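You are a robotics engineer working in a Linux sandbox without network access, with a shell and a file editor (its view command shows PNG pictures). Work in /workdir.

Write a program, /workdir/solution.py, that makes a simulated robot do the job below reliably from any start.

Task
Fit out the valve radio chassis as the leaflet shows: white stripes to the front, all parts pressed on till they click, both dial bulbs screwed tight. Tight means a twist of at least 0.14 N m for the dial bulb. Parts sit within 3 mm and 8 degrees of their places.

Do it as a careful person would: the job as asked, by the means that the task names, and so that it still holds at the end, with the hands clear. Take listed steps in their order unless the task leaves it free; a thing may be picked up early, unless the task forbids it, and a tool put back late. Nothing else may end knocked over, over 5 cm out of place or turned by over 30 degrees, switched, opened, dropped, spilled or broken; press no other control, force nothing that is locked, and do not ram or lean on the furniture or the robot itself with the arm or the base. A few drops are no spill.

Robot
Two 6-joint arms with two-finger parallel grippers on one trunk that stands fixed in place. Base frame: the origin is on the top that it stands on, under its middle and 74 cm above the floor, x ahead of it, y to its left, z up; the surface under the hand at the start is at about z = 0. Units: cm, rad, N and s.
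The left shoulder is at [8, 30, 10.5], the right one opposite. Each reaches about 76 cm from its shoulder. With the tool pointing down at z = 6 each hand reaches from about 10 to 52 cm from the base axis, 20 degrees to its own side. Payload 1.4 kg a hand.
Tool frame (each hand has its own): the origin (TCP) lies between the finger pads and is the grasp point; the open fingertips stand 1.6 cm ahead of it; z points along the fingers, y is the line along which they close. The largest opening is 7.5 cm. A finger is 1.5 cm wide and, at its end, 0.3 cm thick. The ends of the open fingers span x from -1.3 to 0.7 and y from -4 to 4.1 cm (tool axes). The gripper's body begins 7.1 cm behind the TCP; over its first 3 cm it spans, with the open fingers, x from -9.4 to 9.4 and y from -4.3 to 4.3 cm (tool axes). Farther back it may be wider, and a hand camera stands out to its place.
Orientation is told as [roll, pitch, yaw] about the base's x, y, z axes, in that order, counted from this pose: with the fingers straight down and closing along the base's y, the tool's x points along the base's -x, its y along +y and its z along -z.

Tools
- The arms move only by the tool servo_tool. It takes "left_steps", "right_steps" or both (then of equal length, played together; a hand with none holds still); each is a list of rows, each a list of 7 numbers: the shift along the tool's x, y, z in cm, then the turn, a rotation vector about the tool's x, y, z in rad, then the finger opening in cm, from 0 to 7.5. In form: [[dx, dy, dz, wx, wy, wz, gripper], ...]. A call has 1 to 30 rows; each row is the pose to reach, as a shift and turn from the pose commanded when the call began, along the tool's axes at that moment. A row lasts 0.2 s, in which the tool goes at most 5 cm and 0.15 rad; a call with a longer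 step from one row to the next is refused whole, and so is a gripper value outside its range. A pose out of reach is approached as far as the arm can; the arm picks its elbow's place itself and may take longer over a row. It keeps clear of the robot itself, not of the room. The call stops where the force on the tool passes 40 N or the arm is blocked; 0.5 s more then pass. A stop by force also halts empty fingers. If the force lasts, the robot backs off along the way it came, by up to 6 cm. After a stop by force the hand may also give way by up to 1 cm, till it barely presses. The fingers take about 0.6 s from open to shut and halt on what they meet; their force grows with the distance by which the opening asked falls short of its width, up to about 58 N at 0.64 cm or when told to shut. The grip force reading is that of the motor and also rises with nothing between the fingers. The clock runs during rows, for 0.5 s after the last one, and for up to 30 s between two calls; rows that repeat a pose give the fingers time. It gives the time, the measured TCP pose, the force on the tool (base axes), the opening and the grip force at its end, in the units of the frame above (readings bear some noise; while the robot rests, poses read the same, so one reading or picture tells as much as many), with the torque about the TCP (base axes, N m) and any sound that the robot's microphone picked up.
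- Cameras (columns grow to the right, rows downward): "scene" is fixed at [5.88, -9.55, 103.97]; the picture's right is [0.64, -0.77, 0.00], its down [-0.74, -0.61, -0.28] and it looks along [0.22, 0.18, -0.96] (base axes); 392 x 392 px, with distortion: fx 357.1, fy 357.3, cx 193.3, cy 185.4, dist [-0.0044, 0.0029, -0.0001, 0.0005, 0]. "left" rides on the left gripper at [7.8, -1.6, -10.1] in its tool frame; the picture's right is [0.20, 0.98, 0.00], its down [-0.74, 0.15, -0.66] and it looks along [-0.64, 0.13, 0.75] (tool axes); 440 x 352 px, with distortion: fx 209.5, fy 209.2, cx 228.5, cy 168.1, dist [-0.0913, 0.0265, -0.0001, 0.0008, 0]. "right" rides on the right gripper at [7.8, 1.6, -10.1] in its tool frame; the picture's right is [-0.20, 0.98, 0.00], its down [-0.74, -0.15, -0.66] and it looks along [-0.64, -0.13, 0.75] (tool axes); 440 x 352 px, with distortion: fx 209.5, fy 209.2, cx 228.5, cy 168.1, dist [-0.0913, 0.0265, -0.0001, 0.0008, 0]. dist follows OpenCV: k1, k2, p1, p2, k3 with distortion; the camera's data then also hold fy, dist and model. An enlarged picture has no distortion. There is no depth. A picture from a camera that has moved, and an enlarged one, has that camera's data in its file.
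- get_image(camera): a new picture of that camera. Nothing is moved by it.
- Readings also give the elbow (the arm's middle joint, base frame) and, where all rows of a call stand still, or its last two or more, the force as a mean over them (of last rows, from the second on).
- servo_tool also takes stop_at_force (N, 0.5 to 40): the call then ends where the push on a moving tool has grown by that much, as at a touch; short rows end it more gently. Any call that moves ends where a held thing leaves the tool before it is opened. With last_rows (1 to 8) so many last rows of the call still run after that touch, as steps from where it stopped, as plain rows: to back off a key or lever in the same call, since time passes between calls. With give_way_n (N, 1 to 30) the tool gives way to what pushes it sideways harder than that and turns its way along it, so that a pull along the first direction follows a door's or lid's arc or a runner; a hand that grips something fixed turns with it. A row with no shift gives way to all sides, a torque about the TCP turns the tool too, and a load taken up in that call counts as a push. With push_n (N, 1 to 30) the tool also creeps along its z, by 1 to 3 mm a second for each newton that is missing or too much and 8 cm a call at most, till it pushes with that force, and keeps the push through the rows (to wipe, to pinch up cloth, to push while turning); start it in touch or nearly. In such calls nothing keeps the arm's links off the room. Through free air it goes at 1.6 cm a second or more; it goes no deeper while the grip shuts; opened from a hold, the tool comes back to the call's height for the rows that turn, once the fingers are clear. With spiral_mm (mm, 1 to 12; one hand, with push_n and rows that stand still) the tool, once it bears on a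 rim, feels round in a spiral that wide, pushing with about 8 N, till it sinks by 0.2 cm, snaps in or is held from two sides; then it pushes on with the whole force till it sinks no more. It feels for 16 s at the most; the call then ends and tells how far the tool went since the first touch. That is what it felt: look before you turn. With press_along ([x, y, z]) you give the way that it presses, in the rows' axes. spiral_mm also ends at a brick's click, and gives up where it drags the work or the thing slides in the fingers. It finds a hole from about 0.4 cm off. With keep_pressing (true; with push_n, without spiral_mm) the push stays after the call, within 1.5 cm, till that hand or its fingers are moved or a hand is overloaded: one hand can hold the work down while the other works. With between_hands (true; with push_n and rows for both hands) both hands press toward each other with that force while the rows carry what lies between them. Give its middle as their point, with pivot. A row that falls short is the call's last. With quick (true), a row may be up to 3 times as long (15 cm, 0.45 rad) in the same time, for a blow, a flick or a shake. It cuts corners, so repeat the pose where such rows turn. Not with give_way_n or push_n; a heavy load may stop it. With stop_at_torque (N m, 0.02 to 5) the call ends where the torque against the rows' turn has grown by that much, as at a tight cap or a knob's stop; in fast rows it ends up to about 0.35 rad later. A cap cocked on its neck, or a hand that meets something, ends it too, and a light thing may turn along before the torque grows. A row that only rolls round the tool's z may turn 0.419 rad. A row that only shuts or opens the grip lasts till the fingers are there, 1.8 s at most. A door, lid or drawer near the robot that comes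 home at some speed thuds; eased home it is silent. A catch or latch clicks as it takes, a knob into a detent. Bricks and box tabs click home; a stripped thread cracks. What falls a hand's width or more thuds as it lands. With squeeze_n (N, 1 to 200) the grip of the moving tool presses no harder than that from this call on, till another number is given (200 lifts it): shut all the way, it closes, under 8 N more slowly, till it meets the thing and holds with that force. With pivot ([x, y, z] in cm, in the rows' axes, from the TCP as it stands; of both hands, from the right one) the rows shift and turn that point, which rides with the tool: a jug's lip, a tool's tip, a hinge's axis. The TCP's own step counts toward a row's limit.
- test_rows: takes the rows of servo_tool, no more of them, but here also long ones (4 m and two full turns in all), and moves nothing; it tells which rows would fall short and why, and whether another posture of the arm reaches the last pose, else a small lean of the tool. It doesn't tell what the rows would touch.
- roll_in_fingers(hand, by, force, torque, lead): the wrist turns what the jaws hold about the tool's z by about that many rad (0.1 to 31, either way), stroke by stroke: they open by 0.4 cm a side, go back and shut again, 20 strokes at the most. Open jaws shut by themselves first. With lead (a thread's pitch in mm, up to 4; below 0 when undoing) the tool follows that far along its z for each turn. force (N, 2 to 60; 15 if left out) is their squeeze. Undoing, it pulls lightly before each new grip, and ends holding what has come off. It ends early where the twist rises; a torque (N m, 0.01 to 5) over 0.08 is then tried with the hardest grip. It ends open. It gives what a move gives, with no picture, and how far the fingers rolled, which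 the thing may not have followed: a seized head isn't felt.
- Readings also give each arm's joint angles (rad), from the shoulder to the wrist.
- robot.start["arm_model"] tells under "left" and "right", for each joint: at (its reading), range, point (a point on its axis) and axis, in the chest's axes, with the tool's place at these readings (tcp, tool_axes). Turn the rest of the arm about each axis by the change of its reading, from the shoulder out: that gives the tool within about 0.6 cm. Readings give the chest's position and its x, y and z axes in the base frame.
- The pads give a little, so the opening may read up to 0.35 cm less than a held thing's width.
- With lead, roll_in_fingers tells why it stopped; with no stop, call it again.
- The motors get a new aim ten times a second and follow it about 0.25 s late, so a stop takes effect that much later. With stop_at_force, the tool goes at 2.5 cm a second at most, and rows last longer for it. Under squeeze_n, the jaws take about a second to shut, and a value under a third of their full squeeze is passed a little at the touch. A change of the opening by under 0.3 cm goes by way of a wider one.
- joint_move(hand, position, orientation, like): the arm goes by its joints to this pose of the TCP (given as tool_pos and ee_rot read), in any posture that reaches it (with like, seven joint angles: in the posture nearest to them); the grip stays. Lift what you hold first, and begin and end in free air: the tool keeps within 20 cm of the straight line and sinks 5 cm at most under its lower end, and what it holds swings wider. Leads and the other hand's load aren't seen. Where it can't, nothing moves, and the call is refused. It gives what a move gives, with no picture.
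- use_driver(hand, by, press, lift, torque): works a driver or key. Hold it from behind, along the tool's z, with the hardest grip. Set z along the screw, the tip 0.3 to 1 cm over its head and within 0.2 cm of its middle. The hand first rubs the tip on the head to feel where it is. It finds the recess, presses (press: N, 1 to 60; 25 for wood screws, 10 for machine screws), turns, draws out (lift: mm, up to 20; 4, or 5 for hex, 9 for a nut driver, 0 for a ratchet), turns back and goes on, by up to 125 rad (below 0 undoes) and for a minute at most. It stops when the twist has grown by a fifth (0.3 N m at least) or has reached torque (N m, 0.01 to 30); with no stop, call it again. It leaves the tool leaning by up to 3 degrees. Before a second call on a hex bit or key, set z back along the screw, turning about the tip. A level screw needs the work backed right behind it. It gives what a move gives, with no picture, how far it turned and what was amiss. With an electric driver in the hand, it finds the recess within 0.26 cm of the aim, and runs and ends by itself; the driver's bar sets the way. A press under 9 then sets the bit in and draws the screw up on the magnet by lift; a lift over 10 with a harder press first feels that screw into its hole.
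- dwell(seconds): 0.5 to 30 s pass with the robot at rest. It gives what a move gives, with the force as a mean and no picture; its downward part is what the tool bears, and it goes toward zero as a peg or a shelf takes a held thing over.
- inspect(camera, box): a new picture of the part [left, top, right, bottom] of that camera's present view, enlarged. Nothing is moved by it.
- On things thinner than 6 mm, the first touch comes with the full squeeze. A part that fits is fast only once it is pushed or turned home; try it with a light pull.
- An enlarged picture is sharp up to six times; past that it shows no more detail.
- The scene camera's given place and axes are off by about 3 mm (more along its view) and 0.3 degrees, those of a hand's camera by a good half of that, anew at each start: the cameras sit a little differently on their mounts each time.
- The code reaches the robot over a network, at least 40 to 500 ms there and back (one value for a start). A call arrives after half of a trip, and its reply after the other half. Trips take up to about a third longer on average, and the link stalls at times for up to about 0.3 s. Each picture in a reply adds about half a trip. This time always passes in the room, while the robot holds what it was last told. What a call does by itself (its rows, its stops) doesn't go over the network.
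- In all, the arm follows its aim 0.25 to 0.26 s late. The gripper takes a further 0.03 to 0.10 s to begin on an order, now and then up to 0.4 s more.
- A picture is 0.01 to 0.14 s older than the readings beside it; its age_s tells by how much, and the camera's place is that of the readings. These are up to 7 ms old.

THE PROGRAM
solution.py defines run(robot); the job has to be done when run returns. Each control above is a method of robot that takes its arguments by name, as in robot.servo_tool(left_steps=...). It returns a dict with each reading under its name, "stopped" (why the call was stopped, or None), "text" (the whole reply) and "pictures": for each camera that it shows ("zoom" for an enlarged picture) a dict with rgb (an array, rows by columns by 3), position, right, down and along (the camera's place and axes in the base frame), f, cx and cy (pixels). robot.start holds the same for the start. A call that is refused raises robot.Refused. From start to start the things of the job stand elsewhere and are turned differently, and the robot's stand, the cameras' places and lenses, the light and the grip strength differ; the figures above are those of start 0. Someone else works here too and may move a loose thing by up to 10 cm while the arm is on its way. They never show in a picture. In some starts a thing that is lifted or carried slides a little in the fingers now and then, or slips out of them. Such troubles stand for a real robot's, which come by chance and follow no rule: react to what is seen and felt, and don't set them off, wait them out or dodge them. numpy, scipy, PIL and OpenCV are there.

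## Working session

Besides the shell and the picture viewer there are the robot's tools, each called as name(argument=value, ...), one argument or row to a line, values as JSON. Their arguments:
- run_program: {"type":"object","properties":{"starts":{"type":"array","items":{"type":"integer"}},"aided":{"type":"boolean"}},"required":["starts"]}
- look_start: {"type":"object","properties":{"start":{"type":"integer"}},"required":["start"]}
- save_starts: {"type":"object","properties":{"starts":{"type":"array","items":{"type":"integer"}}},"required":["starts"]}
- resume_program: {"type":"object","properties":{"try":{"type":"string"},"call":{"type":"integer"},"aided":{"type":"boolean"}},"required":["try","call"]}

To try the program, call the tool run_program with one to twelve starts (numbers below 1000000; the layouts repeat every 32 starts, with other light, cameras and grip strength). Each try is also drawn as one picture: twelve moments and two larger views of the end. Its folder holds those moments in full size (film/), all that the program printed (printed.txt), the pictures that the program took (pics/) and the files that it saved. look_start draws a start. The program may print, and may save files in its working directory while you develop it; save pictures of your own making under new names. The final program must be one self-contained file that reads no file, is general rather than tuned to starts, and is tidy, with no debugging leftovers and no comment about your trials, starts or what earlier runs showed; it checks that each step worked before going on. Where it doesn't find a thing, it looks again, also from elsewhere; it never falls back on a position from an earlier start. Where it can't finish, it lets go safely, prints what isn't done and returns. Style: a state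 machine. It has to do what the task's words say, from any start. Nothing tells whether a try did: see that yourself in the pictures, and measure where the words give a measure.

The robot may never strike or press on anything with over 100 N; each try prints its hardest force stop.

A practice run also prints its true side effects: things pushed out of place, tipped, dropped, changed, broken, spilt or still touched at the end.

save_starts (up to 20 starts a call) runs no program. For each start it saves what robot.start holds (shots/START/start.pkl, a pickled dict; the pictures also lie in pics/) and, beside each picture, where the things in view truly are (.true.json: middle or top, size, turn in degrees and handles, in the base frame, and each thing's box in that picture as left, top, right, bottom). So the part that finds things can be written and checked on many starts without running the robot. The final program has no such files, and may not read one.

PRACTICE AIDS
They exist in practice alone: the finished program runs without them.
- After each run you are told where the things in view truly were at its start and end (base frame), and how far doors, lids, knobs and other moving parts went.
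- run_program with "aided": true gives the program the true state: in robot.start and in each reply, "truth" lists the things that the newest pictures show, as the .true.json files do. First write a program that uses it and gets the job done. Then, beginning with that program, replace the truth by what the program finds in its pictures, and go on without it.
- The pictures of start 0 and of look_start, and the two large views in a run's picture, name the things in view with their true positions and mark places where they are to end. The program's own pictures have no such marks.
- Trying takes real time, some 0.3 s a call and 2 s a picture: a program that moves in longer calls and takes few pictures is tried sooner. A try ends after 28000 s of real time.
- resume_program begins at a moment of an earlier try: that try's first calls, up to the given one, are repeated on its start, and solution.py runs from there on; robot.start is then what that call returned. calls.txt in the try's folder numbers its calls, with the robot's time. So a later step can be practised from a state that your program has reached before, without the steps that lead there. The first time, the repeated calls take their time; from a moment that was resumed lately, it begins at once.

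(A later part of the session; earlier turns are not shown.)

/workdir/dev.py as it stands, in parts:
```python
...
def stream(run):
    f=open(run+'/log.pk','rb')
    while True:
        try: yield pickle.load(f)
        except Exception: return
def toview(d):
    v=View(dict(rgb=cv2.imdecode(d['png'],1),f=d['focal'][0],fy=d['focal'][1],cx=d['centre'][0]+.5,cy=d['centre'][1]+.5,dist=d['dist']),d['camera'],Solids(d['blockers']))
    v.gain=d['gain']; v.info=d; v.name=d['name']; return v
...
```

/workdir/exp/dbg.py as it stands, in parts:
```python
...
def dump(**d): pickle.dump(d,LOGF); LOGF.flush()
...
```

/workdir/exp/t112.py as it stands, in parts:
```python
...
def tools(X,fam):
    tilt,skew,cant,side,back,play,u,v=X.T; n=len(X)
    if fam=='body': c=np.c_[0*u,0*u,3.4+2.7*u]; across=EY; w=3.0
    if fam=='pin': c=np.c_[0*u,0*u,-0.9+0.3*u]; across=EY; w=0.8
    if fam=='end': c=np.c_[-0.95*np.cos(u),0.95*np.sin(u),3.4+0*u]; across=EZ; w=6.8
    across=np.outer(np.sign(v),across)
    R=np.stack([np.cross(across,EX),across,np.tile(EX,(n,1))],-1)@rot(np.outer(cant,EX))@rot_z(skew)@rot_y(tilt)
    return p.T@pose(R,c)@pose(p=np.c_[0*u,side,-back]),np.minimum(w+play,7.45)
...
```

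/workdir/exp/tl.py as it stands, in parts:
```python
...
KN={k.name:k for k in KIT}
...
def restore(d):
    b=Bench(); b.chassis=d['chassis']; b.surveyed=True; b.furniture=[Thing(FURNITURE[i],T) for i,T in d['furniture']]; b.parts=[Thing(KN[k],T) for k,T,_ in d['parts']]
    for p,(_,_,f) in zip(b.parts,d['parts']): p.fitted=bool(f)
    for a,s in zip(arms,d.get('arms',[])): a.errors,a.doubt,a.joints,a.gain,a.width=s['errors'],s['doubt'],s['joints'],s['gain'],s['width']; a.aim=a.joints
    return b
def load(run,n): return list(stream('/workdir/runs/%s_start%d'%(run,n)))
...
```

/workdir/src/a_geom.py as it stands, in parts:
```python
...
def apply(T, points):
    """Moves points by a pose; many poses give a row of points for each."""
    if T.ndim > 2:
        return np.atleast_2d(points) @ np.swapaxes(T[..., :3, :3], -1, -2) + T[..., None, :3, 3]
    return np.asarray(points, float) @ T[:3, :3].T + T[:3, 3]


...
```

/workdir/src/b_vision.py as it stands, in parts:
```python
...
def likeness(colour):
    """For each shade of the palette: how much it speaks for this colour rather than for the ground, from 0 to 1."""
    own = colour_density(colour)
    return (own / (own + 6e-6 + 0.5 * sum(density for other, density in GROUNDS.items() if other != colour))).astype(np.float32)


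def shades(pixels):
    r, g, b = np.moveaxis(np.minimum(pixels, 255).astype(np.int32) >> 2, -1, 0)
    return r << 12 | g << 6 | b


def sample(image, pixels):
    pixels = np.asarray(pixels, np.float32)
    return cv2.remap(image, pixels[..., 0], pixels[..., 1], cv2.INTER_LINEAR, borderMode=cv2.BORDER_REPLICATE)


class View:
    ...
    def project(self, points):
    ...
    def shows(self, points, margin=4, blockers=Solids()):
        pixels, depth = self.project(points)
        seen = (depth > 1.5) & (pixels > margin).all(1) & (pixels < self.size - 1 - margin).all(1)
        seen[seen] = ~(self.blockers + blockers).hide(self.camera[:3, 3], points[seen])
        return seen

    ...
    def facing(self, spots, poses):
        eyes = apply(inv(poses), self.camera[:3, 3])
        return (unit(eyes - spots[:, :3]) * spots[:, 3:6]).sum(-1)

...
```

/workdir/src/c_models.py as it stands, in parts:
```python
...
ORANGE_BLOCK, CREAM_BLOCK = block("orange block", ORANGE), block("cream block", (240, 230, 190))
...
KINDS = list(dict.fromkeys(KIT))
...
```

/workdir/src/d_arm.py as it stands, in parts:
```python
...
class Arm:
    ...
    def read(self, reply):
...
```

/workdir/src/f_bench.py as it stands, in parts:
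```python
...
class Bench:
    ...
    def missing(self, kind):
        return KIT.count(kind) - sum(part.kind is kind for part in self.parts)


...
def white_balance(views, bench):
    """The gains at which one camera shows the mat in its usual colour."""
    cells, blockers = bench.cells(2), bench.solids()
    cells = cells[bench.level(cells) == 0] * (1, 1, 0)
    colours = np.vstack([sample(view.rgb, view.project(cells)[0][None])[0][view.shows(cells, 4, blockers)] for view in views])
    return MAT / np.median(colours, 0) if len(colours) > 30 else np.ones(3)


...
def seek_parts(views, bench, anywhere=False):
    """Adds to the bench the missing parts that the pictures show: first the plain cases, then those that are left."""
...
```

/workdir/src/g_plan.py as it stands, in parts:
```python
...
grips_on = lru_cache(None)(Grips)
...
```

View /workdir/tmp/s.png

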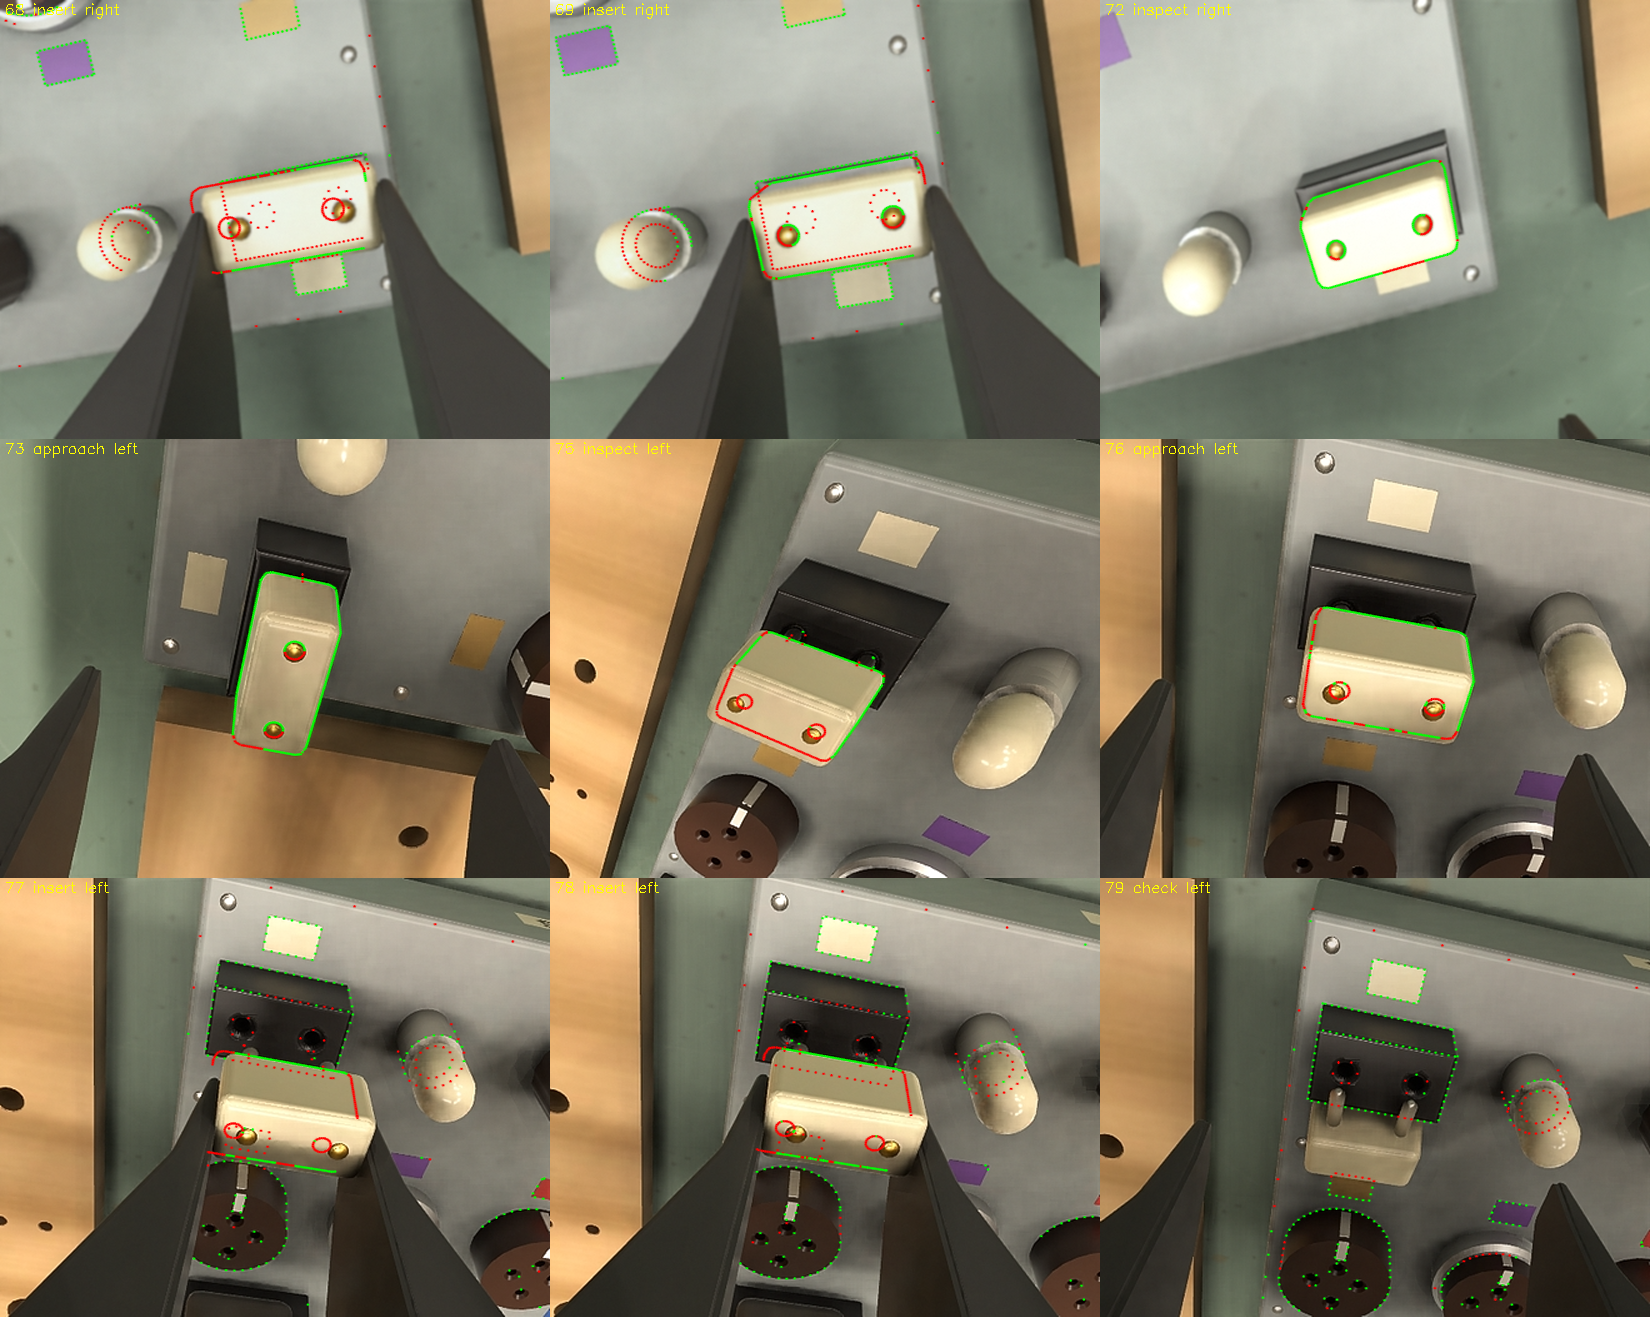

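```bash
cd /workdir && sed -n 533,541p runs/032_start56/calls.txt | cut -c1-220; cat exp/t78.py; python exp/t78.py 032 56 right 531 540 | cut -c1-200; python exp/t78.py 032 56 left 557 560 | cut -c1-200; grep -n "heard\|snap" exp/dbg.py | cut -c1-220; grep -h "pressed False" runs/029_*/out.txt runs/032_*/out.txt runs/026_*/out.txt | cut -c1-140
```

```text
533 1049.3 s servo_tool
534 1051.1 s servo_tool
535 1053.3 s servo_tool
536 1055.5 s servo_tool
537 1057.7 s servo_tool
538 1059.9 s servo_tool
539 1062.1 s servo_tool
540 1065.6 s servo_tool
541 1067.2 s servo_tool
exec(open('/workdir/exp/tl.py').read())
L=load(sys.argv[1],int(sys.argv[2])); s=sys.argv[3]
for d in L:
    if d['name']=='call' and int(sys.argv[4])<=d['call']<=int(sys.argv[5]):
        r=d['r']; print(d['call'],d['what'],d['state'],len(d['kw'].get(s+'_steps',[])),'t',r['clock'],joints_from_reading(s,r[s+'_joint angles']).round(3),r[s+'_tool_pos'],r[s+'_force'],r[s+'_gripper_width'],r[s+'_gripper_force'],(r['stopped'] or '')[:60])
531 servo_tool insert 1 t 1039.1 [ 1.361  0.08   1.929  1.082  0.403 -1.791] [22.62, -1.97, 10.91] [0.1, 0.4, -0.3] 3.07 54.9 
532 servo_tool insert 15 t 1042.9 [ 1.363  0.087  1.955  1.054  0.41  -1.787] [22.66, -2.08, 10.17] [-1.4, 0.9, 5.7] 3.07 55.1 
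533 servo_tool insert 28 t 1049.3 [ 1.36   0.091  1.965  1.04   0.417 -1.794] [22.89, -2.14, 9.89] [-0.2, 1.9, 0.4] 3.07 55.1 
534 servo_tool press 5 t 1051.1 [ 1.363  0.091  1.969  1.037  0.415 -1.794] [22.74, -2.09, 9.72] [-0.2, -0.8, 3.2] 3.07 55.1 
535 servo_tool press 7 t 1053.3 [ 1.363  0.096  1.981  1.025  0.412 -1.796] [22.71, -2.17, 9.3] [1.0, 0.1, 4.1] 3.07 54.8 
536 servo_tool press 7 t 1055.5 [ 1.363  0.098  1.983  1.025  0.413 -1.799] [22.69, -2.19, 9.2] [0.8, -0.3, 12.4] 3.07 55.0 
537 servo_tool press 7 t 1057.7 [ 1.363  0.099  1.986  1.023  0.412 -1.799] [22.69, -2.25, 9.07] [-0.2, 0.1, 15.9] 3.07 54.8 
538 servo_tool press 7 t 1059.9 [ 1.363  0.099  1.991  1.019  0.413 -1.799] [22.64, -2.32, 8.94] [0.4, 0.8, 19.1] 3.07 55.0 
539 servo_tool press 7 t 1062.1 [ 1.363  0.106  1.998  1.021  0.413 -1.801] [22.59, -2.55, 8.55] [-1.0, 0.1, 20.7] 3.07 54.5 
540 servo_tool release 14 t 1065.6 [ 1.363  0.098  2.     0.997  0.422 -1.803] [22.81, -2.08, 8.92] [-0.2, 0.5, 0.7] 3.07 54.7 
557 servo_tool grip 3 t 1094.3 [-1.136  0.487  1.384  1.299  0.011  0.407] [22.13, -0.95, 8.38] [0.8, 0.2, 0.7] 2.46 0.0 
558 servo_tool grip 3 t 1095.9 [-1.136  0.487  1.388  1.297  0.011  0.407] [22.06, -0.92, 8.33] [0.2, -0.1, 3.5] 1.49 55.2 
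559 servo_tool grip 7 t 1098.1 [-1.134  0.51   1.318  1.368  0.011  0.407] [22.07, -0.86, 9.36] [0.2, 0.4, -3.2] 1.49 55.2 
560 servo_tool recover 2 t 1099.2 [-1.134  0.51   1.318  1.368  0.011  0.407] [22.07, -0.86, 9.37] [-0.2, 0.7, -2.6] 1.49 54.6 
10:def snapshot(f):
69:wrap(Fitter,'press',lambda s,r: say('    pressed',s.arm.snapped,off(s)))
92:        if name in('choose','finish','search'): flush_view(); dump(name='snap',state=name,call=NOW['call'],**snapshot(s))
    pressed False off [-0.2  -0.19  0.63  0.3   0.33 -0.04] F [-0.38 -0.56 13.86] w 3.67
    pressed False off [-0.2  -0.04 -0.1   0.12  0.23  0.  ] F [ 1.06  0.66 13.64] w 4.28
    pressed False off [-0.56  0.52 -0.4   1.36  1.79  0.38] F [ 0.6  -0.84 22.82] w 3.09
    pressed False off [-0.08 -0.01  0.06  0.07  0.63 -1.56] F [-0.45  0.23 20.89] w 3.98
    pressed False off [ 0.03 -0.64 -0.4  -1.96 -0.08  0.54] F [-0.41  0.   21.46] w 3.07
    pressed False off [ 0.06  0.12  0.51  0.29 -0.4   0.01] F [ 0.23 -0.31 25.81] w 3.08
    pressed False off [ 0.09 -1.15  0.49 -3.74 -0.92 -0.29] F [-0.81 -1.29 23.74] w 3.12
    pressed False off [ 0.34  0.02 -0.38  0.11 -0.73  0.08] F [-0.07 -1.03 22.55] w 3.11
    pressed False off [-1.19 -0.55 -0.76 -1.28  2.12  0.3 ] F [-0.58 -0.98 23.46] w 3.10
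    pressed False off [-0.65  0.53 -0.74  1.46  1.18 -0.42] F [-0.05 -0.12 22.72] w 2.85
```

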